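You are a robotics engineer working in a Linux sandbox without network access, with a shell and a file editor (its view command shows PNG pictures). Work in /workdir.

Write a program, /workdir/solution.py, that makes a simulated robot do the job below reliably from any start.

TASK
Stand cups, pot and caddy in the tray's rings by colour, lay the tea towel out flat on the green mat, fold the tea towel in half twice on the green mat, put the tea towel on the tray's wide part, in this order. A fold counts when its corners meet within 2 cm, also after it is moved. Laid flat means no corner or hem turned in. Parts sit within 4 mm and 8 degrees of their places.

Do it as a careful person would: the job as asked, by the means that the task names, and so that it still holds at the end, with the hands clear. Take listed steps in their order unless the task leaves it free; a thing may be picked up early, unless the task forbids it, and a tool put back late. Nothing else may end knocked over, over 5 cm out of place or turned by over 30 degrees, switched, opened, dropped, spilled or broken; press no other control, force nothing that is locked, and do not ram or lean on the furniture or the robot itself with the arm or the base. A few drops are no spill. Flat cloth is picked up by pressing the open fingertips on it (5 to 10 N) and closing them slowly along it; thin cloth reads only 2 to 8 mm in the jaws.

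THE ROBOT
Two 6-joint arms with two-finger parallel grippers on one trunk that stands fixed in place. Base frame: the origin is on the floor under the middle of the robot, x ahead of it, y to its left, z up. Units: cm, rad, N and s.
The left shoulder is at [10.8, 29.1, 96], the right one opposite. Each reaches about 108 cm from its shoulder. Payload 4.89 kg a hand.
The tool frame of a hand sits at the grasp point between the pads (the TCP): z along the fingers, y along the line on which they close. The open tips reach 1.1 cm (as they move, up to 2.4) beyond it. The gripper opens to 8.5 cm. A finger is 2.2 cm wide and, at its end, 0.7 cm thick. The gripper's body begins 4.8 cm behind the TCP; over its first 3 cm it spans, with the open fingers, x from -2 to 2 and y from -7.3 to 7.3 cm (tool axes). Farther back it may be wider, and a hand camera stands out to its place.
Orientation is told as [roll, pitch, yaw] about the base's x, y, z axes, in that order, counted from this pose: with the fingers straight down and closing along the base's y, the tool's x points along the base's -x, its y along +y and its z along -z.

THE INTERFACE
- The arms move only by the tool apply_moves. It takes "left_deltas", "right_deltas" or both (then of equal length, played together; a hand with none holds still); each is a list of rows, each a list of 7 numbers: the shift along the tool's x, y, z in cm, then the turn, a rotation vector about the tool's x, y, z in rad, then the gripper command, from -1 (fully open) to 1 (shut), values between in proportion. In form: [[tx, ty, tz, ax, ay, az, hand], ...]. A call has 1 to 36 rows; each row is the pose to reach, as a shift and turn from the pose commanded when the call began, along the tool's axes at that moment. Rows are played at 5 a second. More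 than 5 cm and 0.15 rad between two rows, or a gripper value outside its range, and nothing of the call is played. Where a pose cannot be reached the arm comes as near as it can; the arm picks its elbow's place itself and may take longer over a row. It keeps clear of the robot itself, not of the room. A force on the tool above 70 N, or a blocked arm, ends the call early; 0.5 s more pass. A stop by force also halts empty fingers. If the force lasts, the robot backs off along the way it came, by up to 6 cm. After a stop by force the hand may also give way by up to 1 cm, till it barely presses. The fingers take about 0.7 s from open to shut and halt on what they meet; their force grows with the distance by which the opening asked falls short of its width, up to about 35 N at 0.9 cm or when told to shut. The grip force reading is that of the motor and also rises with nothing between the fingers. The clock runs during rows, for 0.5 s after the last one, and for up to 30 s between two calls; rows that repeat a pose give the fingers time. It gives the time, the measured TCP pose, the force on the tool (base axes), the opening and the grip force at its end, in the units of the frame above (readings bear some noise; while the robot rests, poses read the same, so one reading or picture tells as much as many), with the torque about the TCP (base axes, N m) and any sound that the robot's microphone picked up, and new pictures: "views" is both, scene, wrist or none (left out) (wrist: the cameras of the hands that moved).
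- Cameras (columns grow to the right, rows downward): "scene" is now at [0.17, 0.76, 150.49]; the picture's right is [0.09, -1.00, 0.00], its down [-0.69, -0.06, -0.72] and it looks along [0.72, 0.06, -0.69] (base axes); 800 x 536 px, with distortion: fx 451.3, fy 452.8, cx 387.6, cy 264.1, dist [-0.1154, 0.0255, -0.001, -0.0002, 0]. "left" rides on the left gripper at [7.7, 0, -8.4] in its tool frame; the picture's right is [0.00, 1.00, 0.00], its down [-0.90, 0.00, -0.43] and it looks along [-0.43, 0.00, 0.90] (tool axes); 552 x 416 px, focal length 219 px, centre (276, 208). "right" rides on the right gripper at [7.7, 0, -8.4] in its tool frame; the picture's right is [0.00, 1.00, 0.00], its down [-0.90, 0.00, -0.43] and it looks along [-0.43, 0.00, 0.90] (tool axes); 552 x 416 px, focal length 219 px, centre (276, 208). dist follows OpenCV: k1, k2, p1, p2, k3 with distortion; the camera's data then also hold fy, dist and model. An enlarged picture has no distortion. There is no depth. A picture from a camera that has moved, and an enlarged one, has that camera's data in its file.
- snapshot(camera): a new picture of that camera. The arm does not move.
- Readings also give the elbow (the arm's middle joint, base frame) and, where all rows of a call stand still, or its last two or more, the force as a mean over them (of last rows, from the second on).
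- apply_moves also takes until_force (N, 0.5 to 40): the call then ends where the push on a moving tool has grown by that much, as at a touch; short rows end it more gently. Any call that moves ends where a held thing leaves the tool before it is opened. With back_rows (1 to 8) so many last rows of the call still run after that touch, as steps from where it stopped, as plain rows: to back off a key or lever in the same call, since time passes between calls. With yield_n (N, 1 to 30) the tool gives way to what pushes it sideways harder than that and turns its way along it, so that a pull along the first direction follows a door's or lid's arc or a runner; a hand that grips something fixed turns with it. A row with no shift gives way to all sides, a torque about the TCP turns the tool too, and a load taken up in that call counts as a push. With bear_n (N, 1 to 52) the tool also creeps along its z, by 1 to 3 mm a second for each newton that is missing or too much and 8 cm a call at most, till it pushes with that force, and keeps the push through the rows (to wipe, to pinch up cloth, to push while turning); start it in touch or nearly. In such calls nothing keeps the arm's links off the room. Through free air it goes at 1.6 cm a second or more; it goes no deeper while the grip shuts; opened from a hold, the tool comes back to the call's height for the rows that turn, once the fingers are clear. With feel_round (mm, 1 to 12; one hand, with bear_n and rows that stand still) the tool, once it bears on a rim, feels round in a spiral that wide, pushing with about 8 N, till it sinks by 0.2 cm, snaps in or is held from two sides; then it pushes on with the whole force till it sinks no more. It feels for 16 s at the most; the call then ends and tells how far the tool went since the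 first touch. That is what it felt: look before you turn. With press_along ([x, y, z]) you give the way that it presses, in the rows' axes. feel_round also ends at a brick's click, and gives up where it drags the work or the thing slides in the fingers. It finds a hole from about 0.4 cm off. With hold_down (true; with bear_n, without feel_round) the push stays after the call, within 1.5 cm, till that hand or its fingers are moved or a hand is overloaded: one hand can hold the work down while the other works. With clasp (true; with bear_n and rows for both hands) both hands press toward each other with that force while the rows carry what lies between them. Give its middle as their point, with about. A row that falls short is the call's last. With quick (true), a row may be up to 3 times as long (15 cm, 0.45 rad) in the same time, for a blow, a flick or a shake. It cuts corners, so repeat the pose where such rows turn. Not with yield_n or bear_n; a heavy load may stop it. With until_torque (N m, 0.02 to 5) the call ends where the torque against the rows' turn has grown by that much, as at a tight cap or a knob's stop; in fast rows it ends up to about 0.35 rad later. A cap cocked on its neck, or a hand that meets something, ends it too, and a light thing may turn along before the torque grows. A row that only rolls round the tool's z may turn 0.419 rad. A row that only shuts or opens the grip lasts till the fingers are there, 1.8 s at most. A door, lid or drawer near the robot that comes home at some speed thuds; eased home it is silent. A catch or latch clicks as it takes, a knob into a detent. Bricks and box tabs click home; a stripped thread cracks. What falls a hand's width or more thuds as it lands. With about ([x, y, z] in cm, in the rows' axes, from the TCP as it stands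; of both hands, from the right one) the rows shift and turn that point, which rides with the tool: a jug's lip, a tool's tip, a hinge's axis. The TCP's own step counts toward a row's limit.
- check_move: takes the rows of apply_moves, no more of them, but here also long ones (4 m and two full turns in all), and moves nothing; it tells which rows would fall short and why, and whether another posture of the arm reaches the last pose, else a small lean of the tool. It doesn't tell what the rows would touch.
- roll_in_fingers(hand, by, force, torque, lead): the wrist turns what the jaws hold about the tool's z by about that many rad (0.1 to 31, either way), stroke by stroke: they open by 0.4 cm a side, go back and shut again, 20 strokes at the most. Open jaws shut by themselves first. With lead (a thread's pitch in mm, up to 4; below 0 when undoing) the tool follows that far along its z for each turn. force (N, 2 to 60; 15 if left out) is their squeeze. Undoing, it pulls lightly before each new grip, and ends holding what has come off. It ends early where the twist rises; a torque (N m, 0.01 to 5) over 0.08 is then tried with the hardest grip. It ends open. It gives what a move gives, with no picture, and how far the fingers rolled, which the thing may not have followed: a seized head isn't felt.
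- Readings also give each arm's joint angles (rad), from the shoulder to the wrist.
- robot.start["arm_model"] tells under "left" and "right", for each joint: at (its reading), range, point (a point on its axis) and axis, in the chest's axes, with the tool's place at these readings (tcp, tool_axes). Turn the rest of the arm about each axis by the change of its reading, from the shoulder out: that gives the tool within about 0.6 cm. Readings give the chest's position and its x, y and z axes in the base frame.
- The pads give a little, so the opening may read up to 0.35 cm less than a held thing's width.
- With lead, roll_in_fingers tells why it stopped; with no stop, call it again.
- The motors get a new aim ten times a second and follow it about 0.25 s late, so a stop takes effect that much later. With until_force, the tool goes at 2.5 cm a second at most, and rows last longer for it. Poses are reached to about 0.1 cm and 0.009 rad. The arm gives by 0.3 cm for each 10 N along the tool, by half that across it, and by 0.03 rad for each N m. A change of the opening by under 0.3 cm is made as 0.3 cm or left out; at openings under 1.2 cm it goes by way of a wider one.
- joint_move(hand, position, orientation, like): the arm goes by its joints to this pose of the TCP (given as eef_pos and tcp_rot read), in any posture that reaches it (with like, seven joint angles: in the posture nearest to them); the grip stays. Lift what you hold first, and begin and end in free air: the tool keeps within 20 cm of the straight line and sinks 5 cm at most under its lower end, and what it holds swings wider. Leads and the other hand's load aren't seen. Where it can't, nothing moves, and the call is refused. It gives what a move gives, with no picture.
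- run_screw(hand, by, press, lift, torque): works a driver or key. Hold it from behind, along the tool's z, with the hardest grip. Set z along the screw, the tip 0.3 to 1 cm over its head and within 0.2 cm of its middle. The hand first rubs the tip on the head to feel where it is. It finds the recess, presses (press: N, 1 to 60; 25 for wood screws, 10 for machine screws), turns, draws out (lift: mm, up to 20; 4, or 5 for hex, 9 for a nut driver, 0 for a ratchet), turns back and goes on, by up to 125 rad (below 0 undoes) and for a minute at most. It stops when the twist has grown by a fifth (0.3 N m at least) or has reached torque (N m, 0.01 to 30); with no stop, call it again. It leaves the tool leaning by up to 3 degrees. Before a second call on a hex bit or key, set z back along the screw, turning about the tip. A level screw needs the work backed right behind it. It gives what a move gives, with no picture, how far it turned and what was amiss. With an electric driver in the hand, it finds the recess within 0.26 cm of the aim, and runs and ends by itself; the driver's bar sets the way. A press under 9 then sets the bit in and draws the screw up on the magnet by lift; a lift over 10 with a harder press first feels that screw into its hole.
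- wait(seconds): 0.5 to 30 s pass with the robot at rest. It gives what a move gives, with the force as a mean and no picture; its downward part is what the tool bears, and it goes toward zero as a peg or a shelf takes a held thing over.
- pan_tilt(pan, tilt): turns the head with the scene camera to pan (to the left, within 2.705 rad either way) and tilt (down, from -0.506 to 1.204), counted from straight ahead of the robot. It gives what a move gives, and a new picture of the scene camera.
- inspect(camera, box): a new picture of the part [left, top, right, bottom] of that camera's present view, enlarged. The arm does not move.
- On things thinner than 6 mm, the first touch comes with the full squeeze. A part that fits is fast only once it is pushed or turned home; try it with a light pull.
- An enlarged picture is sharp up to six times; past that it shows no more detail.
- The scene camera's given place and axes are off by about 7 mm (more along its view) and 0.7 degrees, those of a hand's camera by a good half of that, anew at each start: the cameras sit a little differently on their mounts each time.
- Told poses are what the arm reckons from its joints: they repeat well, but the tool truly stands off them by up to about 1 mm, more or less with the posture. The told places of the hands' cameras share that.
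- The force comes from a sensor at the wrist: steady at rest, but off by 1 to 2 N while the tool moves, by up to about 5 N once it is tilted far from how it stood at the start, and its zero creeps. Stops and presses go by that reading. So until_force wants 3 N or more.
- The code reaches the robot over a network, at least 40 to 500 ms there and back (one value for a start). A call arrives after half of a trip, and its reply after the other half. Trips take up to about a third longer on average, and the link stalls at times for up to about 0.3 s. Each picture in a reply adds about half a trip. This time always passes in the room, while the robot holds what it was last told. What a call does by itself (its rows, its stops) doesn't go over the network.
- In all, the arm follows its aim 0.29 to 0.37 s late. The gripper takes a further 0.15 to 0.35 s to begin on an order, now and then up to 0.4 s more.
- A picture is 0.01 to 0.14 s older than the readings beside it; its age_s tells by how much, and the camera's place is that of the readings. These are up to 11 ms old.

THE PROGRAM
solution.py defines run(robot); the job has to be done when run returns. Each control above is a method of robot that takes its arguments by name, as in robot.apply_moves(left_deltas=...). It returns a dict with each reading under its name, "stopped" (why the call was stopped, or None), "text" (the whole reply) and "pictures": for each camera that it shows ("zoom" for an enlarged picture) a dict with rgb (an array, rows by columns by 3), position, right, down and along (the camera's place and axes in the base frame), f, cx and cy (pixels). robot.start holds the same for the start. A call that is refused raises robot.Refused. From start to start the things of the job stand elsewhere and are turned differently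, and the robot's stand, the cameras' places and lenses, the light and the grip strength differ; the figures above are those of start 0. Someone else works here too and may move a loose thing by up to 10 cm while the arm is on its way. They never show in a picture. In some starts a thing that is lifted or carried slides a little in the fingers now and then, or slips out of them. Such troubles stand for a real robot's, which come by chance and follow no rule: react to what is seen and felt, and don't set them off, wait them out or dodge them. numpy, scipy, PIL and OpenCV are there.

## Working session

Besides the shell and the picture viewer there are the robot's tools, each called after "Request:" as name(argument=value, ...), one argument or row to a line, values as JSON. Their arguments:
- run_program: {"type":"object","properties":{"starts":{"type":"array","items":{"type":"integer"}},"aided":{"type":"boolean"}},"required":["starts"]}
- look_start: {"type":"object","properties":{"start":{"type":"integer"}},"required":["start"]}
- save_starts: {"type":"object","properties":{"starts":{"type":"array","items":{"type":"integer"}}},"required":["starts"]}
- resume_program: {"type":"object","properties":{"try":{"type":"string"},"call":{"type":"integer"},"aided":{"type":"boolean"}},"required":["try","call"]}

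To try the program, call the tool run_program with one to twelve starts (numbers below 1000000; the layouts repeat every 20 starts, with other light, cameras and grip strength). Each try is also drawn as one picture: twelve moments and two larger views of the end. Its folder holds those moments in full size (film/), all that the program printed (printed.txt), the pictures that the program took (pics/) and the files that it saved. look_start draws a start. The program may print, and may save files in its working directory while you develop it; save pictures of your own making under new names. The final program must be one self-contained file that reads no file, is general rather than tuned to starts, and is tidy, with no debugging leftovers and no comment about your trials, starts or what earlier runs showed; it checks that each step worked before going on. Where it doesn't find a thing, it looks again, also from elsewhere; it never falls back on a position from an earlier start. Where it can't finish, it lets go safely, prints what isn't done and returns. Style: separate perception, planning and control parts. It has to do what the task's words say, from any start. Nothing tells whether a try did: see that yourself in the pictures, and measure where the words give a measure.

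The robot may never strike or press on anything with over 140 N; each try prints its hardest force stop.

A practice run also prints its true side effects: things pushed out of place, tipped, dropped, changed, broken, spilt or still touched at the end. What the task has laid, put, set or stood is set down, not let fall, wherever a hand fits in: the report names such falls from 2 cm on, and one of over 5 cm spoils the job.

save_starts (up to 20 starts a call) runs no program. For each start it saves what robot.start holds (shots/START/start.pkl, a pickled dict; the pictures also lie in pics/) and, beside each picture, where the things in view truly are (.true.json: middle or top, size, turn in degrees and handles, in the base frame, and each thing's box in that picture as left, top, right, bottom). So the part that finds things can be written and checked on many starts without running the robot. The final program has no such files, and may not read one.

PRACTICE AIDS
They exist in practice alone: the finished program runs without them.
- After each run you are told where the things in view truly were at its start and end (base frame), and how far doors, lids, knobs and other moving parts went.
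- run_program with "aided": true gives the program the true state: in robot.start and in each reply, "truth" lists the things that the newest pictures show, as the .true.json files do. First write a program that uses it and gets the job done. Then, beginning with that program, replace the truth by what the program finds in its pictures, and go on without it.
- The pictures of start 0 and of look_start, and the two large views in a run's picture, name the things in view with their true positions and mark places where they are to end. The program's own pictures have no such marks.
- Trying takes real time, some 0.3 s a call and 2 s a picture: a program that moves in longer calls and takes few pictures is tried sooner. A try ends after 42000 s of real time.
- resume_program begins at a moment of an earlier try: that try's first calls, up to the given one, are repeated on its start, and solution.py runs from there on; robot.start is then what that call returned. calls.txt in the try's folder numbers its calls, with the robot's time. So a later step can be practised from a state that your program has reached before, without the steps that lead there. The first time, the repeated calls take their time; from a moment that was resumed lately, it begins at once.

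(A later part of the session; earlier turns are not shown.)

View /workdir/runs/052_start234/film.png

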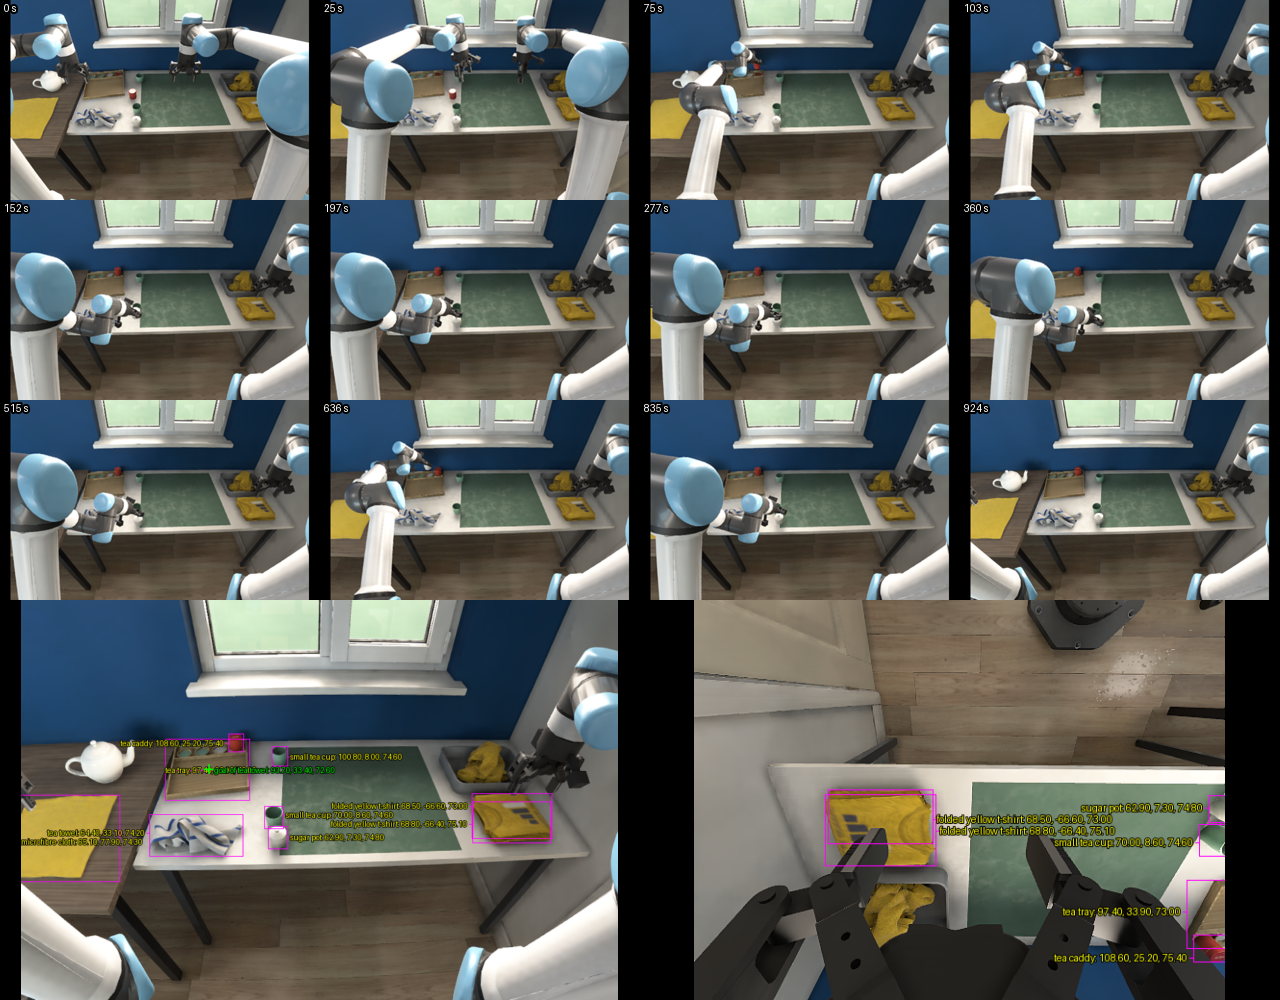

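```bash
cd /workdir; cat src/42_grasps.py; cat src/40_reach.py
```

```text
# ======================================================================================
# Planning: how to carry a round thing
# ======================================================================================

PAD_POINT = np.array([0.0, 0.0, 0.9])
CARRY_HEIGHT = 7.2
PICK_GAP, RELEASE_GAP, SQUEEZE = 1.6, 0.6, 0.7


@dataclass
class Grasp:
    """How a thing sits in the jaws: its middle in tool axes, and the angle about the closing line
    by which the fingers lean from its axis."""
    middle: np.ndarray
    lean: float

    @classmethod
    def planned(cls, kind, lean, shallow):
        """Pads at about half height, with the fingertips well above the thing's foot."""
        sine, cosine = math.sin(lean), math.cos(lean)
        above_middle = 1.95 + cosine + FINGER_HALF_WIDTH * abs(sine) - kind.height / 2
        return cls(PAD_POINT + shallow * UP + above_middle * np.array([sine, 0.0, cosine]), lean)

    @classmethod
    def seen(cls, thing, pose):
        x, _, z = -thing.axis @ pose.axes
        return cls((thing.middle - pose.position) @ pose.axes, math.atan2(x, z))

    def held(self, kind, pose):
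        """The thing that a hand at this pose holds."""
        return Thing.around(kind, pose.place_of(self.middle),
                            -pose.axes @ (math.sin(self.lean), 0.0, math.cos(self.lean)))

    def pose(self, thing, spin):
        """The pose of a hand that holds the thing; spin is its yaw, were the thing upright."""
        tipping = turn(thing.tilt * unit(np.cross(UP, thing.axis)))
        axes = tipping @ Pose(UP, spin, self.lean * heading(spin)).axes
        return Pose.from_axes(thing.middle - axes @ self.middle, axes, spin)


def drawn_up(pose, height):
    """The pose raised in the plane of its jaws, so that they slide off what is between them."""
    way = UP - pose.axes[2, 1] * pose.axes[:, 1]
    return pose.shifted(height * way / way[2])


class Obstacles:
    """The tray, the things and the heaped towel; the window sill beyond farthest_x, and whatever
    may stand on the table beyond farthest_y."""

    def __init__(self, tray, things, towel_spots, farthest_x, farthest_y):
        self.tray, self.farthest_x, self.farthest_y = tray, farthest_x, farthest_y
        self.posts = np.array([[*(thing.middle + step * thing.axis)[:2], thing.kind.radius, thing.top_z]
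                               for thing in things for step in (-1.6, 1.6)]).reshape(-1, 4)
        self.soft_posts = np.array([[*spot, 1.5, tray.table_z + 5.0]
                                    for spot in towel_spots]).reshape(-1, 4)

    @staticmethod
    def room(aside, above):
        return np.hypot(np.maximum(aside, 0), np.maximum(above, 0)) + np.minimum(
            np.maximum(aside, above), 0)

    def room_to_posts(self, posts, centres, radii):
        aside = np.linalg.norm(centres[:, None, :2] - posts[:, :2], axis=2) - posts[:, 2]
        room = self.room(aside, centres[:, 2:] - posts[:, 3]) - np.reshape(radii, (-1, 1))
        return room.min(initial=math.inf)

    def room_round(self, spots, radius, posts=None):
        """How near something of that radius at any of the spots comes to a thing, seen from above."""
        return self.room_to_posts(self.posts if posts is None else posts,
                                  at_height(np.atleast_2d(spots), 0.0), radius)

    def carried(self, thing):
        """The thing at the height at which it is carried over them."""
        return thing.lifted_to(self.tray.table_z + CARRY_HEIGHT)

    def room_for_hand(self, pose, opening):
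        centres, radii = hand_shape(opening)
        return self.room_to_posts(self.posts, pose.place_of(centres), radii)

    def leave_room_for(self, pinch):
        """Whether a hand that pinches cloth is clear of the things and of the tray's walls."""
        return (self.tray.room_to_walls(pinch.spot) > pinch.opening / 2 + 1.3
                and self.room_for_hand(pinch.pose, pinch.opening) > 0.5)

    def crowding(self, centres, radii):
        """A cost for how near some balls come to anything; infinite where they would touch."""
        heights = centres[:, 2] - self.tray.table_z
        to_walls = self.room(self.tray.room_to_walls(centres), heights - Tray.HEIGHT)
        to_ground = heights - Tray.FLOOR * (self.tray.footprint.margin(centres) > 0)
        to_sill = self.room(self.farthest_x - centres[:, 0], 15.0 - heights)
        to_beyond = self.room(self.farthest_y - centres[:, 1], heights - 13.0)
        to_flats = (np.min([to_walls, to_ground, to_sill, to_beyond], axis=0) - radii).min()
        to_things = self.room_to_posts(self.posts, centres, radii)
        if min(to_things, to_flats) < 0.25:
            return math.inf
        return (0.5 / min(to_things, 1.8) + 0.1 / min(to_flats, 0.6)
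                + 0.15 * max(0.0, -self.room_to_posts(self.soft_posts, centres, radii)))


@dataclass
class Carry:
    """A thing's way to a goal: the grasp, and the hand's spin at either end."""
    thing: Thing
    goal: Thing
    obstacles: Obstacles
    grasp: Grasp
    pick_spin: float
    goal_spin: float
    cost: float = 0.0

    @property
    def way_back(self):
        return Carry(self.goal, self.thing, self.obstacles, self.grasp, self.goal_spin, self.pick_spin)

    def path(self, arm):
        """The hand's poses from over the thing's place to over its goal, round the other things."""
        def pose_at(via):
            share = distance(first, via) / max(distance(first, via) + distance(via, last), 1.0)
            return start.toward(end, share).shifted(at_height(via - first - share * (last - first), 0.0))

        def cost(via):
            spots = np.vstack([np.linspace(first, via, 16), np.linspace(via, last, 16)])
            overlap = max(0.0, 0.5 - self.obstacles.room_round(spots, self.thing.kind.radius))
            pose = pose_at(via)
            free = (arm.reaches(pose)
                    and self.obstacles.crowding(*arm.shape_at(pose, FULLY_OPEN)) < math.inf)
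            return distance(first, via) + distance(via, last) + 12.0 * overlap + 100.0 * (not free)

        start, end = (self.grasp.pose(self.obstacles.carried(thing), spin)
                      for thing, spin in ((self.thing, self.pick_spin), (self.goal, self.goal_spin)))
        first, last = self.thing.middle[:2], self.goal.middle[:2]
        vias = (first + last) / 2 + square_of_shifts(18.0, 3.0)[:, :2]
        return [start, pose_at(min(vias, key=cost)), end]


def spin_costs(arm, grasp, thing, gap, obstacles):
    """The spins with which a hand can have that grasp on a thing and lift it, each with its cost."""
    rise = obstacles.carried(thing).foot[2] - thing.foot[2]
    for spin in np.arange(-20, 21) * math.pi / 20 + math.remainder(angle_of(thing.axis), math.pi / 20):
        pose = grasp.pose(thing, spin)
        lean, roll = np.linalg.norm(pose.lean), abs(pose.axes[2, 1])
        if lean < 1.15 and roll < 0.6 and all(arm.reaches(drawn_up(pose, z), 1.5) for z in (0.0, rise)):
            cost = obstacles.crowding(*arm.shape_at(pose, 2 * thing.kind.radius + gap))
            if cost < math.inf:
                yield spin, cost + 0.6 * lean ** 2 + roll + 0.04 * abs(spin)


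def plan_carry(arm, thing, goal, obstacles):
    """The cheapest way to bring a thing to a goal, or None."""
    def least_cost(lean, shallow):
        return 0.5 * shallow + 0.6 * sum((abs(lean) - end.tilt) ** 2 for end in (thing, goal))

    if obstacles.room_round(goal.middle, thing.kind.radius) < 0.0:
        return None
    best = None
    for lean, shallow in sorted(itertools.product(np.arange(-2.6, 2.61, 0.1), (0.0, 0.6)),
                                key=lambda pair: least_cost(*pair)):
        if least_cost(lean, shallow) > (best.cost - 0.9 if best else 2.5):
            break
        grasp = Grasp.planned(thing.kind, lean, shallow)
        ends = itertools.product(spin_costs(arm, grasp, thing, PICK_GAP, obstacles),
                                 spin_costs(arm, grasp, goal, RELEASE_GAP, obstacles))
        best = cheapest([best] + [Carry(thing, goal, obstacles, grasp, first, last,
                                        0.5 * shallow + a + b + 0.06 * abs(first - last))
                                  for (first, a), (last, b) in ends])
    return best


def cheapest(plans):
    return min(filter(None, plans), key=lambda plan: plan.cost, default=None)


def close_viewpoints(arm, thing, obstacles):
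    """Up to three poses that show a thing from close by, each from another side."""
    poses = []
    for yaw in (-1.2, 0.0, 1.2):
        options = (arm.viewpoint(thing.middle, 24.0, yaw, 0.1, lean * AHEAD) for lean in (0.0, 0.3, 0.6))
        with contextlib.suppress(Trouble):
            poses += itertools.islice((pose for pose in options if obstacles.crowding(
                *arm.shape_at(pose, FULLY_OPEN)) < math.inf), 1)
    return poses


def plan_aside(arm, thing, spots, obstacles):
    """A way to stand a thing on the freest of some spots, or None. If the hand can't stand it up
    in one go, it lays it there with its foot pointing away, as it can take it best."""
    spot = max(spots, key=lambda spot: min(10.0, obstacles.room_round(spot, 0.0),
                                           obstacles.room_round(spot, 0.0, obstacles.soft_posts)))
    standing, lying = (
        Thing.around(thing.kind, at_height(spot, 0.0), axis).lifted_to(obstacles.tray.table_z)
        for axis in (UP, at_height(-arm.outward(spot), 0.0)))
    return plan_carry(arm, thing, standing, obstacles) or plan_carry(arm, thing, lying, obstacles)


def ring_order(arm, tray):
    """The rings along their row from the far end on, so that the hand needn't reach over any."""
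    far_first = distance(tray.seat(0), arm.base) > distance(tray.seat(3), arm.base)
    return (0, 1, 2, 3) if far_first else (3, 2, 1, 0)


# ======================================================================================
# Planning: what the arms reach, and the hand's shape
# ======================================================================================

HANDS = ("left", "right")
CAMERA_PLACE = np.array([7.7, 0.0, -8.4])
CAMERA_AXES = np.array([[0.0, 1.0, 0.0], [-0.903, 0.0, -0.43], [-0.43, 0.0, 0.903]])
CAMERA_AIM = np.array([-0.243, 0.0, 0.97])
FINGER_HALF_WIDTH, FINGER_THICKNESS = 1.1, 0.75
NEAREST_TIP_X = 46.0  # any nearer, and a hand that points ahead has its wrist at the trunk


class Trouble(Exception):
    """A step cannot go on as it was planned."""


class Arm:
    """Which poses one arm can take, from the robot's description of its joints."""

    def __init__(self, start, hand):
        model = start["arm_model"][hand]
        points, axes = np.array(model["point"], float), np.array(model["axis"], float)
        tcp, fingers = np.array(model["tcp"], float), np.array(model["tool_axes"][2], float)
        links = np.diff(points[[1, 3, 4]], axis=0)
        self.base = points[0] + start["chest position"]
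        self.span = np.linalg.norm(np.cross(links, axes[1]), axis=1).sum()
        self.wrist_length = abs((points[6] - points[5]) @ axes[5])
        self.hand_length = (tcp - points[5]) @ fingers
        self.side_offset = (tcp - self.hand_length * fingers - points[0]) @ axes[1]
        self.roll_limit = model["range"][6][1] - 0.15
        self.turns_yaw = np.array([axes[0, 2], 0, 0, 0, 0, 0, axes[6, 2]])

    def rough_yaw(self, joint_angles):
        """The hand's yaw with its whole turns, which the orientation alone doesn't tell."""
        return float(self.turns_yaw @ joint_angles)

    def outward(self, place):
        return unit(place[:2] - self.base[:2])

    def wrist_at(self, pose):
        """Where the forearm meets the wrist, and the azimuth at which the arm reaches out."""
        fingers = pose.axes[:, 2]
        wrist = pose.position - self.hand_length * fingers
        offset = wrist - self.base
        azimuth = angle_of(offset) - math.asin(self.side_offset / max(math.hypot(*offset[:2]), 20))
        return wrist - self.wrist_length * unit(np.cross(fingers, hinge_at(azimuth))), azimuth

    def reaches(self, pose, spare=1.2):
        forearm_end, azimuth = self.wrist_at(pose)
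        stretch = np.linalg.norm(np.cross(forearm_end - self.base, hinge_at(azimuth)))
        return stretch < self.span - spare and abs(pose.yaw - azimuth) < self.roll_limit

    def shape_at(self, pose, opening):
        """The hand and the wrist as balls: their centres and radii."""
        (centres, radii), (forearm_end, azimuth) = hand_shape(opening), self.wrist_at(pose)
        housing = forearm_end - np.outer((0.0, self.side_offset), hinge_at(azimuth))
        return np.vstack([pose.place_of(centres), housing]), np.r_[radii, 6.0, 6.0]

    def placing(self, tool_point, place, yaw, lean=(0.0, 0.0)):
        """The pose that puts a tool point at a place, leaned outward as far as that takes."""
        for extra in np.arange(0.0, 1.2, 0.04):
            pose = Pose.placing(tool_point, place, yaw, lean + extra * self.outward(place))
            if self.reaches(pose):
                return pose
        raise Trouble(f"{np.round(place)} is out of reach")

    def eased(self, pose):
        """The pose itself or, if it is a little too far, leaned outward about the fingertips."""
        if self.reaches(pose, 0.7):
            return pose
        return self.placing(SHUT_TIP, pose.place_of(SHUT_TIP), pose.yaw, pose.lean)

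    def viewpoint(self, target, standoff, yaw=0.0, tilt=0.0, lean=(0.0, 0.0)):
        """A pose from which the hand's camera has the target in view, clear of the fingers."""
        aim = CAMERA_PLACE + standoff * CAMERA_AIM
        return self.placing(aim, target, yaw, tilt * heading(yaw) + lean)


def hinge_at(azimuth):
    """The direction of the shoulder's and the elbow's axes."""
    return at_height(left_of(heading(azimuth)), 0.0)


def tip_reach(opening):
    """How far the fingertips stand out beyond the TCP."""
    return math.sqrt(5.7 ** 2 - (opening / 2 - 0.5) ** 2) - 3.3


SHUT_TIP = tip_reach(0.0) * UP


@functools.lru_cache
def hand_shape(opening):
    """The hand as balls in tool axes: their centres and radii."""
    tip, inner = tip_reach(opening), opening / 2
    balls = [(x, side * (inner + y), tip - back, 0.0) for side in (-1, 1)
             for x in (-FINGER_HALF_WIDTH, 0.0, FINGER_HALF_WIDTH)
             for y in (0.0, FINGER_THICKNESS) for back in (0.0, 1.2, 2.4, 3.6)]
    balls += [(x, side * (inner + y), tip - back, 0.7) for side in (-1, 1) for x in (-0.7, 0.7)
              for y, back in ((1.0, 4.4), (1.8, 5.4), (2.4, 6.8))]
    balls += [(0.0, y, -6.8, 2.0) for y in np.linspace(-inner - 1, inner + 1, 5)]
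    knuckle = (3.1, -9.0) + 3.2 * heading(0.58 - math.asin((inner - 0.55) / 5.75))
    balls += [(x, side * y, z, 0.9) for side in (-1, 1) for x in (-0.6, 0.6)
              for y, z in np.linspace(knuckle, (inner + 2.4, tip - 5.8), 3)]
    balls += [(0.0, 0.0, z, 4.2) for z in (-11.0, -15.0, -19.0)] + [(0.0, 0.0, -24.0, 6.0)]
    balls += [(CAMERA_PLACE[0], y, CAMERA_PLACE[2] - 1.0, 2.8) for y in (-1.0, 1.0)]
    balls = np.array(balls)
    return balls[:, :3], balls[:, 3]


def path_rows(paths, pace):
    """Poses for each row along the hands' paths, evenly spaced and gentle at both ends."""
    rows = {hand: [] for hand in paths}
    legs = len(next(iter(paths.values()))) - 1
    for leg in range(legs):
        ends = {hand: path[leg:leg + 2] for hand, path in paths.items()}
        count = math.ceil(max(max(distance(a.position, b.position) / pace, a.turn_to(b) / 0.14)
                              for a, b in ends.values()) + 1e-6)
        marks = list(np.arange(1.0, count + 1))
        if count > 1:
            marks = [0.4] * (leg == 0) + marks[:-1] + [count - 0.4] * (leg == legs - 1) + marks[-1:]
        for hand, (a, b) in ends.items():
            rows[hand] += [a.toward(b, mark / count) for mark in marks]
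    return rows
```

```bash
cd /workdir; cat runs/052_start234/printed.txt | head -30; head -90 runs/052_start234/calls.txt; cat exp/w3.py | head -150; cat tmp/t120.py
```

```text
Looking again: the pot has shifted in the fingers.
Looking again: the pot has shifted in the fingers.
Looking again: the pot has shifted in the fingers.
Looking again: the pot has shifted in the fingers.
Looking again: the pot has shifted in the fingers.
Looking again: the pot has shifted in the fingers.
Looking again: the pot has shifted in the fingers.
Looking again: the pot has shifted in the fingers.
Looking again: the pot has shifted in the fingers.
Looking again: the pot has shifted in the fingers.
Looking again: the pot has shifted in the fingers.
Looking again: the pot has shifted in the fingers.
Looking again: the pot has shifted in the fingers.
Looking again: the pot has shifted in the fingers.
Looking again: the pot has shifted in the fingers.
Looking again: the pot has shifted in the fingers.
Stopped: not all of the cups, pot and caddy could be stood in their rings. Not done: stand cups, pot and caddy in their rings; spread the towel, fold it twice and put it on the tray; make sure that cups, pot and caddy still stand in their rings.
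1 2.7 s apply_moves
2 2.8 s snapshot
3 5.8 s apply_moves
4 5.9 s snapshot
5 9.0 s apply_moves
6 17.1 s apply_moves
7 18.4 s apply_moves
8 20.6 s apply_moves
9 24.8 s apply_moves
10 25.0 s snapshot
11 25.3 s snapshot
12 28.4 s apply_moves
13 28.6 s snapshot
14 28.9 s snapshot
15 31.6 s apply_moves
16 31.8 s snapshot
17 32.1 s snapshot
18 35.2 s apply_moves
19 35.4 s snapshot
20 35.7 s snapshot
21 40.0 s apply_moves
22 40.2 s inspect
23 40.8 s inspect
24 43.9 s apply_moves
25 44.1 s snapshot
26 47.3 s apply_moves
27 47.5 s snapshot
28 62.4 s apply_moves
29 62.5 s snapshot
30 67.1 s apply_moves
31 69.4 s apply_moves
32 71.4 s apply_moves
33 74.8 s apply_moves
34 75.0 s snapshot
35 77.2 s apply_moves
36 77.4 s snapshot
37 81.0 s apply_moves
38 82.5 s apply_moves
39 84.5 s apply_moves
40 88.7 s apply_moves
41 88.9 s snapshot
42 93.5 s apply_moves
43 95.6 s apply_moves
44 97.8 s apply_moves
45 102.9 s apply_moves
46 103.1 s snapshot
47 108.5 s apply_moves
48 113.5 s apply_moves
49 114.9 s apply_moves
50 116.9 s apply_moves
51 118.3 s apply_moves
52 120.4 s apply_moves
53 124.0 s apply_moves
54 124.2 s inspect
55 127.3 s apply_moves
56 127.5 s snapshot
57 130.6 s apply_moves
58 130.8 s snapshot
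59 143.3 s apply_moves
60 143.5 s snapshot
61 148.1 s apply_moves
62 150.4 s apply_moves
63 152.4 s apply_moves
64 157.6 s apply_moves
65 157.7 s snapshot
66 163.3 s apply_moves
67 168.2 s apply_moves
68 169.6 s apply_moves
69 171.6 s apply_moves
70 173.1 s apply_moves
71 175.2 s apply_moves
72 178.8 s apply_moves
73 179.0 s inspect
74 182.2 s apply_moves
75 182.4 s snapshot
76 185.7 s apply_moves
77 185.8 s snapshot
78 197.2 s apply_moves
79 197.4 s snapshot
80 201.9 s apply_moves
81 203.6 s apply_moves
82 205.6 s apply_moves
83 210.7 s apply_moves
84 210.9 s snapshot
85 216.4 s apply_moves
86 221.1 s apply_moves
87 222.6 s apply_moves
88 224.6 s apply_moves
89 226.1 s apply_moves
90 228.1 s apply_moves
# close looks at the half's open corners (log only) and record of the packet's close look
_CL = []
_se = slant_edge
def slant_edge(view, corner, inward, *a):
    r = _se(view, corner, inward, *a)
    d = dict(view.__dict__); d.pop('rgb', None)
    _CL.append(dict(view=d, corner=corner, inward=inward, score=r, truth=TRUTH.get('tea towel', {}).get('own_corners')))
    _pickle.dump(_CL, open('close.pkl', 'wb'))
    log('   > SLANT', round(float(r), 2), corner, _tz())
    return r
_ff = fold_first
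def fold_first(rig, table, flat):
    half = _ff(rig, table, flat)
    for index, turn_ in ((0, -math.pi / 4), (1, math.pi / 4)):
        corner = at_height(half.quadrangle.corners[index], table.z + 0.4); inward = heading(half.quadrangle.bearing + turn_)
        patch = Rectangle(corner[:2] + 1.4 * inward, AHEAD, 8.0, 8.0)
        rig.preset(["right"], FULLY_OPEN)
        rig.go("right", rig.arms["right"].viewpoint(at_height(patch.centre, corner[2]), 20.0, 0.0, -0.24))
        slant_edge(rig.look("right", at_height(patch.corners(), corner[2])), corner, inward)
    return half
src=open('/workdir/tmp/dry.py').read().split('for L in (map')[0]; exec(src)
import collections
st=pickle.load(open(f'/workdir/shots/0/start.pkl','rb')); rig=Rig(Fake(st))
for m,c,yaw in (((84,-10.2),(95,44),84),((84,-10.2),(97,42),90),((89,-15.2),(97.5,38),86),((84,-10.2),(97.5,44),80),((84,-10.2),(97.5,44),100),((89,-15.2),(97.5,39),80)):
    m=np.array(m); table=Table(72.0,Rectangle(m,LEFTWARD,54,52),m[0]-29); tray=Tray(np.array(c,float),math.radians(yaw),72.0)
    ts=TeaSet(table,tray,[CUP,CUP,POT,CADDY],[],np.zeros((0,2))); ts.things=[Thing(k,tray.seat(i),UP) for i,k in enumerate(ts.kinds)]
    OB=ts.obstacles_for(None); y0=min(table.left_y-12.8,0); why=collections.Counter()
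    for askew,swing in itertools.product((0.0,-0.05,0.05,-0.1,0.1,-0.14,0.14),np.arange(0,0.36,0.05)):
        tow=Tow(rig.arms,OB,table.edge_x,askew,swing); r=[]
        for name,fn in (('line',lambda:tow.lining_up(y0)),('tow',tow.towing),('go',tow.letting_go)):
            try: fn()
            except Trouble as e: r.append(name+':'+str(e)[4:14])
        why[tuple(r)]+=1
    print(c,yaw,dict(why))
```

```bash
cd /workdir; cat build.sh; ls exp dev* 2>/dev/null; cat dev/*.py 2>/dev/null | head -220; cat src/90_run.py
```

```text
#!/bin/bash
# ./build.sh -> final solution.py ; ./build.sh dev [extra.py] -> with logging wrapper
cd /workdir
cat src/*.py > solution.py
if [ "$1" = dev ]; then
  sed '/^#EXTRA#/,$d' exp/dev.py >> solution.py
  shift; for f in "$@"; do cat "$f" >> solution.py; done
  sed '1,/^#EXTRA#/d' exp/dev.py >> solution.py
fi
python3 -m py_compile solution.py && wc -l solution.py; rm -rf __pycache__
exp:
base.py
cl.py
dev.py
e1.py
e2.py
e3.py
e4.py
e5.py
kin.py
w1.py
w2.py
w3.py
x1.py
x2.py
x3.py
x4.py
x5.py
x6.py
x7.py
x8.py
x9.py
xl.py
y1.py
y2.py
y3.py
y4.py
y5.py
z0.py
z1.py
z2.py
z3.py
z4.py
z5.py
z6.py
z7.py
z8.py
zl.py


# ======================================================================================
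# The job as a whole
# ======================================================================================

def withdraw(rig):
    """Opens the jaws where they are and takes the hands up and away."""
    for hand in HANDS:
        try:
            if rig.asked[hand] < rig.opening(hand) - 0.07:
                rig.grip([hand], min(rig.opening(hand) + 2.0, FULLY_OPEN))
            rig.rise([hand], PARKED[hand].position[2] - 10.0)
            rig.park([hand])
        except Trouble as trouble:
            print(f"The {hand} hand could not be taken away: {trouble}.")


def run(robot):
    rig = Rig(robot)
    to_do = ["stand cups, pot and caddy in their rings",
             "spread the towel, fold it twice and put it on the tray",
             "make sure that cups, pot and caddy still stand in their rings"]
    try:
        table = measure_table(rig)
        tea_set = seat_tea_set(rig, table)
        del to_do[0]
        fold_onto_tray(rig, table, tea_set)
        del to_do[0]
        seat_tea_set(rig, table, tea_set)
        print("Done.")
    except Trouble as trouble:
        print(f"Stopped: {trouble}. Not done: {'; '.join(to_do)}.")
    withdraw(rig)
```

```bash
cd /workdir; ls runs/052_start234/ runs/052_start234/pics | head -60
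```

```text
runs/052_start234/:
calls.txt
film
film.png
pics
printed.txt
solution.py

runs/052_start234/pics:
000_left.json
000_left.png
000_right.json
000_right.png
000_scene.json
000_scene.png
002_right.json
002_right.png
005_scene.json
005_scene.png
013_right.json
013_right.png
014_left.json
014_left.png
016_right.json
016_right.png
017_left.json
017_left.png
020_right.json
020_right.png
021_left.json
021_left.png
023_right.json
023_right.png
024_left.json
024_left.png
027_zoom.json
027_zoom.png
028_zoom.json
028_zoom.png
030_left.json
030_left.png
033_left.json
033_left.png
036_left.json
036_left.png
043_left.json
043_left.png
045_left.json
045_left.png
052_left.json
052_left.png
059_left.json
059_left.png
070_zoom.json
070_zoom.png
072_left.json
072_left.png
075_left.json
075_left.png
078_left.json
```

```bash
cd /workdir
cat exp/dev.py; cat runs/052_start234/pics/059_left.json; ls runs/052_start234/pics | tr '\n' ' ' | cut -c1-1500
```

```text
# ---------------- development wrapper (not part of the final program) ----------------
import time as _time, pickle as _pickle, traceback as _tb, builtins as _b, os as _os
np.set_printoptions(precision=2, suppress=True, linewidth=200)
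_LOG = open('log.txt', 'a'); _b.print('WALL', _time.strftime('%H:%M:%S'), file=_LOG); _T0 = _time.time(); TRUTH = {}; CAP = [4300]
START = int(_os.getcwd().split('start')[-1].split('_')[0]) if 'start' in _os.getcwd() else -1
def log(*a): _b.print(*a, file=_LOG, flush=True)
def print(*a): log('PRINT', *a); _b.print(*a)
class _Spy:
    def __init__(s, robot):
        s.r = robot; s.start = robot.start; s.Refused = robot.Refused; s.n = 0; s.pics = 0; s.note(robot.start)
    def note(s, reply):
        t = reply.get('truth')
        if t:
            TRUTH['all'] = t
            for x in t: TRUTH[x['name']] = x
    def __getattr__(s, name):
        def call(**kw):
            if _time.time() - _T0 > CAP[0]: raise RuntimeError('dev time cap')
            s.n += 1; r = getattr(s.r, name)(**kw); s.note(r)
            if name in ('snapshot', 'inspect'):
                s.pics += 1; t = TRUTH.get('tea towel', {})
                log(f"{s.n:3d} pic {kw['camera']}", 'towel', t.get('own_corners'), t.get('lies_open'), t.get('top_z'))
            else:
                hs = [h for h in HANDS if h + '_deltas' in kw]
                n = len(kw[hs[0] + '_deltas']) if hs else 0
                log(f"{s.n:3d} real {_time.time()-_T0:4.0f} t {r['time']:5.1f} n{n}", *[f"{h[0]} {r[h+'_eef_pos']} {np.array(r[h+'_tcp_rot'])} F{r[h+'_ft_force']} w{r[h+'_width']} g{r[h+'_gripper_force']}" for h in hs],
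                    (r['stopped'] or '')[:70], *[x[:150] for x in r['text'].split('\n') if 'reach' in x or 'short' in x or 'sound' in x])
            return r
        return call
def _traced(name, show):
    f = globals().get(name)
    if f is None: return
    def g(*a, **k):
        r = f(*a, **k)
        try: log('   >', name, show(r, *a))
        except Exception as e: log('   >', name, 'show failed', e)
        return r
    globals()[name] = g
_NM = {'cup': 'small tea cup', 'pot': 'sugar pot', 'caddy': 'tea caddy'}
def _err(t):
    c = [x for x in TRUTH.get('all', []) if x['name'] == _NM[t.kind.name]]
    if not c: return ''
    x = min(c, key=lambda x: distance(x['centre'][:2], t.middle[:2]))
    return f"err {t.middle - x['centre']} tilt {x['tilt']}"
def _d(t): return f"{t.kind.name} {np.round(t.middle, 2)} tilt {math.degrees(t.tilt):.0f} az {math.degrees(angle_of(t.axis)):.0f} sc {t.score:.2f} {_err(t)}"
def _terr(t):
    x = TRUTH.get('tea tray')
    return x and f"err {t.centre - x['centre'][:2]} {math.degrees(wrap(t.yaw - math.radians(x['yaw']))):.1f}"
_depth = [0]
_traced('touch_table', lambda r, *a: r)
_traced('calibrate_mount', lambda r, *a: (r[0], r[1].centre, round(r[2], 2)))
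_traced('survey_tea_set', lambda r, *a: ' | '.join(map(_d, r.things)))
_traced('refine_tray', lambda r, *a: (r[0].centre, round(r[1], 2), _terr(r[0])))
_traced('plan_carry', lambda r, *a: (a[1].kind.name, a[1].middle, a[2].middle, round(a[2].tilt, 1), r and np.array([r.cost, r.grasp.lean, r.pick_spin, r.goal_spin])))
_traced('refine_held', lambda r, *a: (_d(r), 'shift', r.middle - a[1].middle))
_traced('find_likely', lambda r, *a: ' | '.join(map(_d, r)))
_traced('find_pose', lambda r, *a: (len(a[0]), _d(r)))
_rt = refine_place
def refine_place(views, *a, **k):
    r = _rt(views, *a, **k)
    if len(views) == 1: log('   > refine_place', _d(r), 'shift', r.middle - a[0].middle)
    return r
_P = lambda ps: ps and {h: p and (p.spot, 'yaw', round(p.pose.yaw, 2), 'lean', p.pose.lean, 'op', p.opening) for h, p in ps.items()}
_traced('plan_spread', lambda r, *a: (_P(r[0]), r[1]))
_traced('plan_lift', lambda r, *a: r and _P({r[0]: r[1]}))
_traced('plan_fetch', lambda r, *a: _P({a[1]: r}))
_traced('plan_crease', lambda r, *a: _P(r))
_traced('plan_slide', lambda r, *a: {h: [p.position[:2] for p in v] for h, v in r.items()})
_traced('pull_taut', lambda r, *a: r)
_traced('sight_far_corner', lambda r, *a: f"('{a[2]}' {a[3]} {r} {tc().tolist() if TRUTH else ''}")
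_traced('take_hem', lambda r, *a: (r, [a[0].opening(h) for h in a[1]]))
_traced('table_edge_x', lambda r, *a: r)
_traced('lay_flat', lambda r, *a: 'FLAT ' + _tz())
_traced('fold_first', lambda r, *a: 'HALF ' + _tz())
_traced('fold_second', lambda r, *a: 'PACKET ' + _tz())
_traced('look_at_wide_part', lambda r, *a: 'TRAY ' + _tz())
_traced('plan_squaring', lambda r, *a: {h: [p.position[:2] for p in v] for h, v in r.items()})
_N = [0]
def _tz(): t = TRUTH.get('tea towel'); return str((t['own_corners'], t['lies_open'], t['top_z'])) if t else ''
def tc(): return np.array(TRUTH['tea towel']['own_corners'])[:, :2]
def _spread():
    if 'tea towel' not in TRUTH: return ''
    c = tc()
    return f"SPREAD {np.round([distance(c[i], c[j]) for i, j in ((0, 1), (2, 3), (0, 3), (1, 2), (0, 2), (1, 3))], 1)}"
def draw_towel(tw, k=1):
    im = np.clip(tw.top.rgb * tw.top.seen[..., None], 0, 255).astype(np.uint8).copy(); tips = tw.tips() if len(tw.outline) else []
    P = lambda p: tuple(int(round(v)) for v in ((p - tw.top.low) / tw.CELL)[::-1])
    for t in tips:
        c = (255, 0, 0) if t.likeness > .6 else (255, 160, 0)
        cv2.line(im, P(t.place), P(t.place + 3 * t.along), c, 1)
    if 'tea towel' in TRUTH:
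        for c in tc(): cv2.circle(im, P(c), 2, (255, 0, 255), 1)
    im = np.ascontiguousarray(im[::-1, ::-1]); H, W = im.shape[:2]
    for t in tips:
        x, y = P(t.place - 2 * unit(t.along + t.across)); cv2.putText(im, f"{t.likeness:.2f}".replace('0.', '.'), (W - x - 14, H - y + 4), 0, 0.4, (255, 255, 255))
    _N[0] += 1; cv2.putText(im, f"{START}/{_N[0]}", (4, 14), 0, 0.5, (255, 255, 0)); cv2.imwrite(f'top{_N[0]:02d}.png', im[:, :, ::-1])
    r = tw.quadrangle if len(tw.outline) and tw.area > 200 else None
    return f"top{_N[0]} area {tw.area:.0f} " + (f"{r.point(0, 0)} d{r.depths} b{r.breadths} skew {r.skew:.1f} dir {math.degrees(angle_of(r.point(0, 1) - r.point(0, -1))):.0f} mf {r.misfit(tw.outline):.1f} lack {np.round([c.lack for c in tw.corners], 1)} " if r else '') + _spread()
_traced('look_at_mat', lambda r, *a: draw_towel(r))
_traced('look_at_wide_part', lambda r, *a: draw_towel(r))
def _staged(name):
    f = globals().get(name)
    if f is None: return
    def g(*a, **k):
        log('STAGE', name, 'after call', a[0].robot.n)
        if name == 'fold_onto_tray': _keep(a[0], a[1], tea_set=_pack(a[2]))
        return f(*a, **k)
    globals()[name] = g
for _n in 'fold_onto_tray fetch_towel spread_out slide_into_place open_further fold_first fold_second put_on_tray grip_closed_end hang_over_edge smooth_corners bring_far_hem_near crimp_corners strip_near_hem square_up make_neat free_hands make_way seat_tea_set withdraw'.split(): _staged(_n)
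def _pack(ts): return dict(tray=ts.tray.__dict__, kinds=[k.name for k in ts.kinds], things=[(t.kind.name, t.foot) for t in ts.things], spots=ts.towel_spots, z=ts.table.z, mat=ts.table.mat.__dict__)
def _unpack(d):
    K = {k.name: k for k in KINDS}
    return TeaSet(Table(d['z'], Rectangle(**d['mat'])), Tray(**d['tray']), [K[n] for n in d['kinds']], [Thing(K[n], f, UP) for n, f in d['things']], d['spots'])
def _keep(rig, table, **more):
    _pickle.dump(dict(start={k: v for k, v in rig.robot.start.items() if k in ('arm_model', 'chest position', 'pictures')}, mounts=rig.mounts, whites=rig.whites, z=table.z, mat=table.mat.__dict__, **more), open('state.pkl', 'wb'))
def _restore(robot, folder):
    st = _pickle.load(open(f'/workdir/runs/{folder}/state.pkl', 'rb'))
    robot.start = dict(robot.start, **st['start']); rig = Rig(robot); rig.mounts, rig.whites = st['mounts'], st['whites']
    rig.asked = {h: (0.0 if rig.opening(h) < 1.5 else rig.opening(h)) for h in HANDS}
    return rig, Table(st['z'], Rectangle(**st['mat']), st['mat']['centre'][0] - 29.0), st
#EXTRA#
_run = run
def run(robot):
    try: _run(_Spy(robot))
    except BaseException:
        log(_tb.format_exc()); _b.print('DEV-EXC', _tb.format_exc().splitlines()[-1]); raise SystemExit(1)
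    log('END real', round(_time.time() - _T0))
{"position": [98.36, 39.01, 84.85], "right": [0.5846, 0.8113, 0.0039], "down": [0.3355, -0.2462, 0.9093], "along": [0.7387, -0.5303, -0.416], "f": 218.7, "cx": 276.0, "cy": 208.0, "age_s": 0.047}000_left.json 000_left.png 000_right.json 000_right.png 000_scene.json 000_scene.png 002_right.json 002_right.png 005_scene.json 005_scene.png 013_right.json 013_right.png 014_left.json 014_left.png 016_right.json 016_right.png 017_left.json 017_left.png 020_right.json 020_right.png 021_left.json 021_left.png 023_right.json 023_right.png 024_left.json 024_left.png 027_zoom.json 027_zoom.png 028_zoom.json 028_zoom.png 030_left.json 030_left.png 033_left.json 033_left.png 036_left.json 036_left.png 043_left.json 043_left.png 045_left.json 045_left.png 052_left.json 052_left.png 059_left.json 059_left.png 070_zoom.json 070_zoom.png 072_left.json 072_left.png 075_left.json 075_left.png 078_left.json 078_left.png 084_left.json 084_left.png 094_zoom.json 094_zoom.png 097_left.json 097_left.png 099_left.json 099_left.png 102_left.json 102_left.png 108_left.json 108_left.png 117_zoom.json 117_zoom.png 120_left.json 120_left.png 122_left.json 122_left.png 125_left.json 125_left.png 131_left.json 131_left.png 140_zoom.json 140_zoom.png 142_left.json 142_left.png 144_left.json 144_left.png 147_left.json 147_left.png 152_left.json 152_left.png 161_zoom.json 161_zoom.png 164_left.json 164_left.png 166_left.json 166_left.png 168_left.json 168_left.png 174_left.json 174_left.png 183_zoom.json 183_zoom.png 185_left.json 185_left.png 187_left.json 187_left.png 190_left.json 190_left.png 195_left.json 195_left.png 204_zoom.json 204_zoom.png 206_left.json 206_left.png 208_left.json 208_left.png
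```

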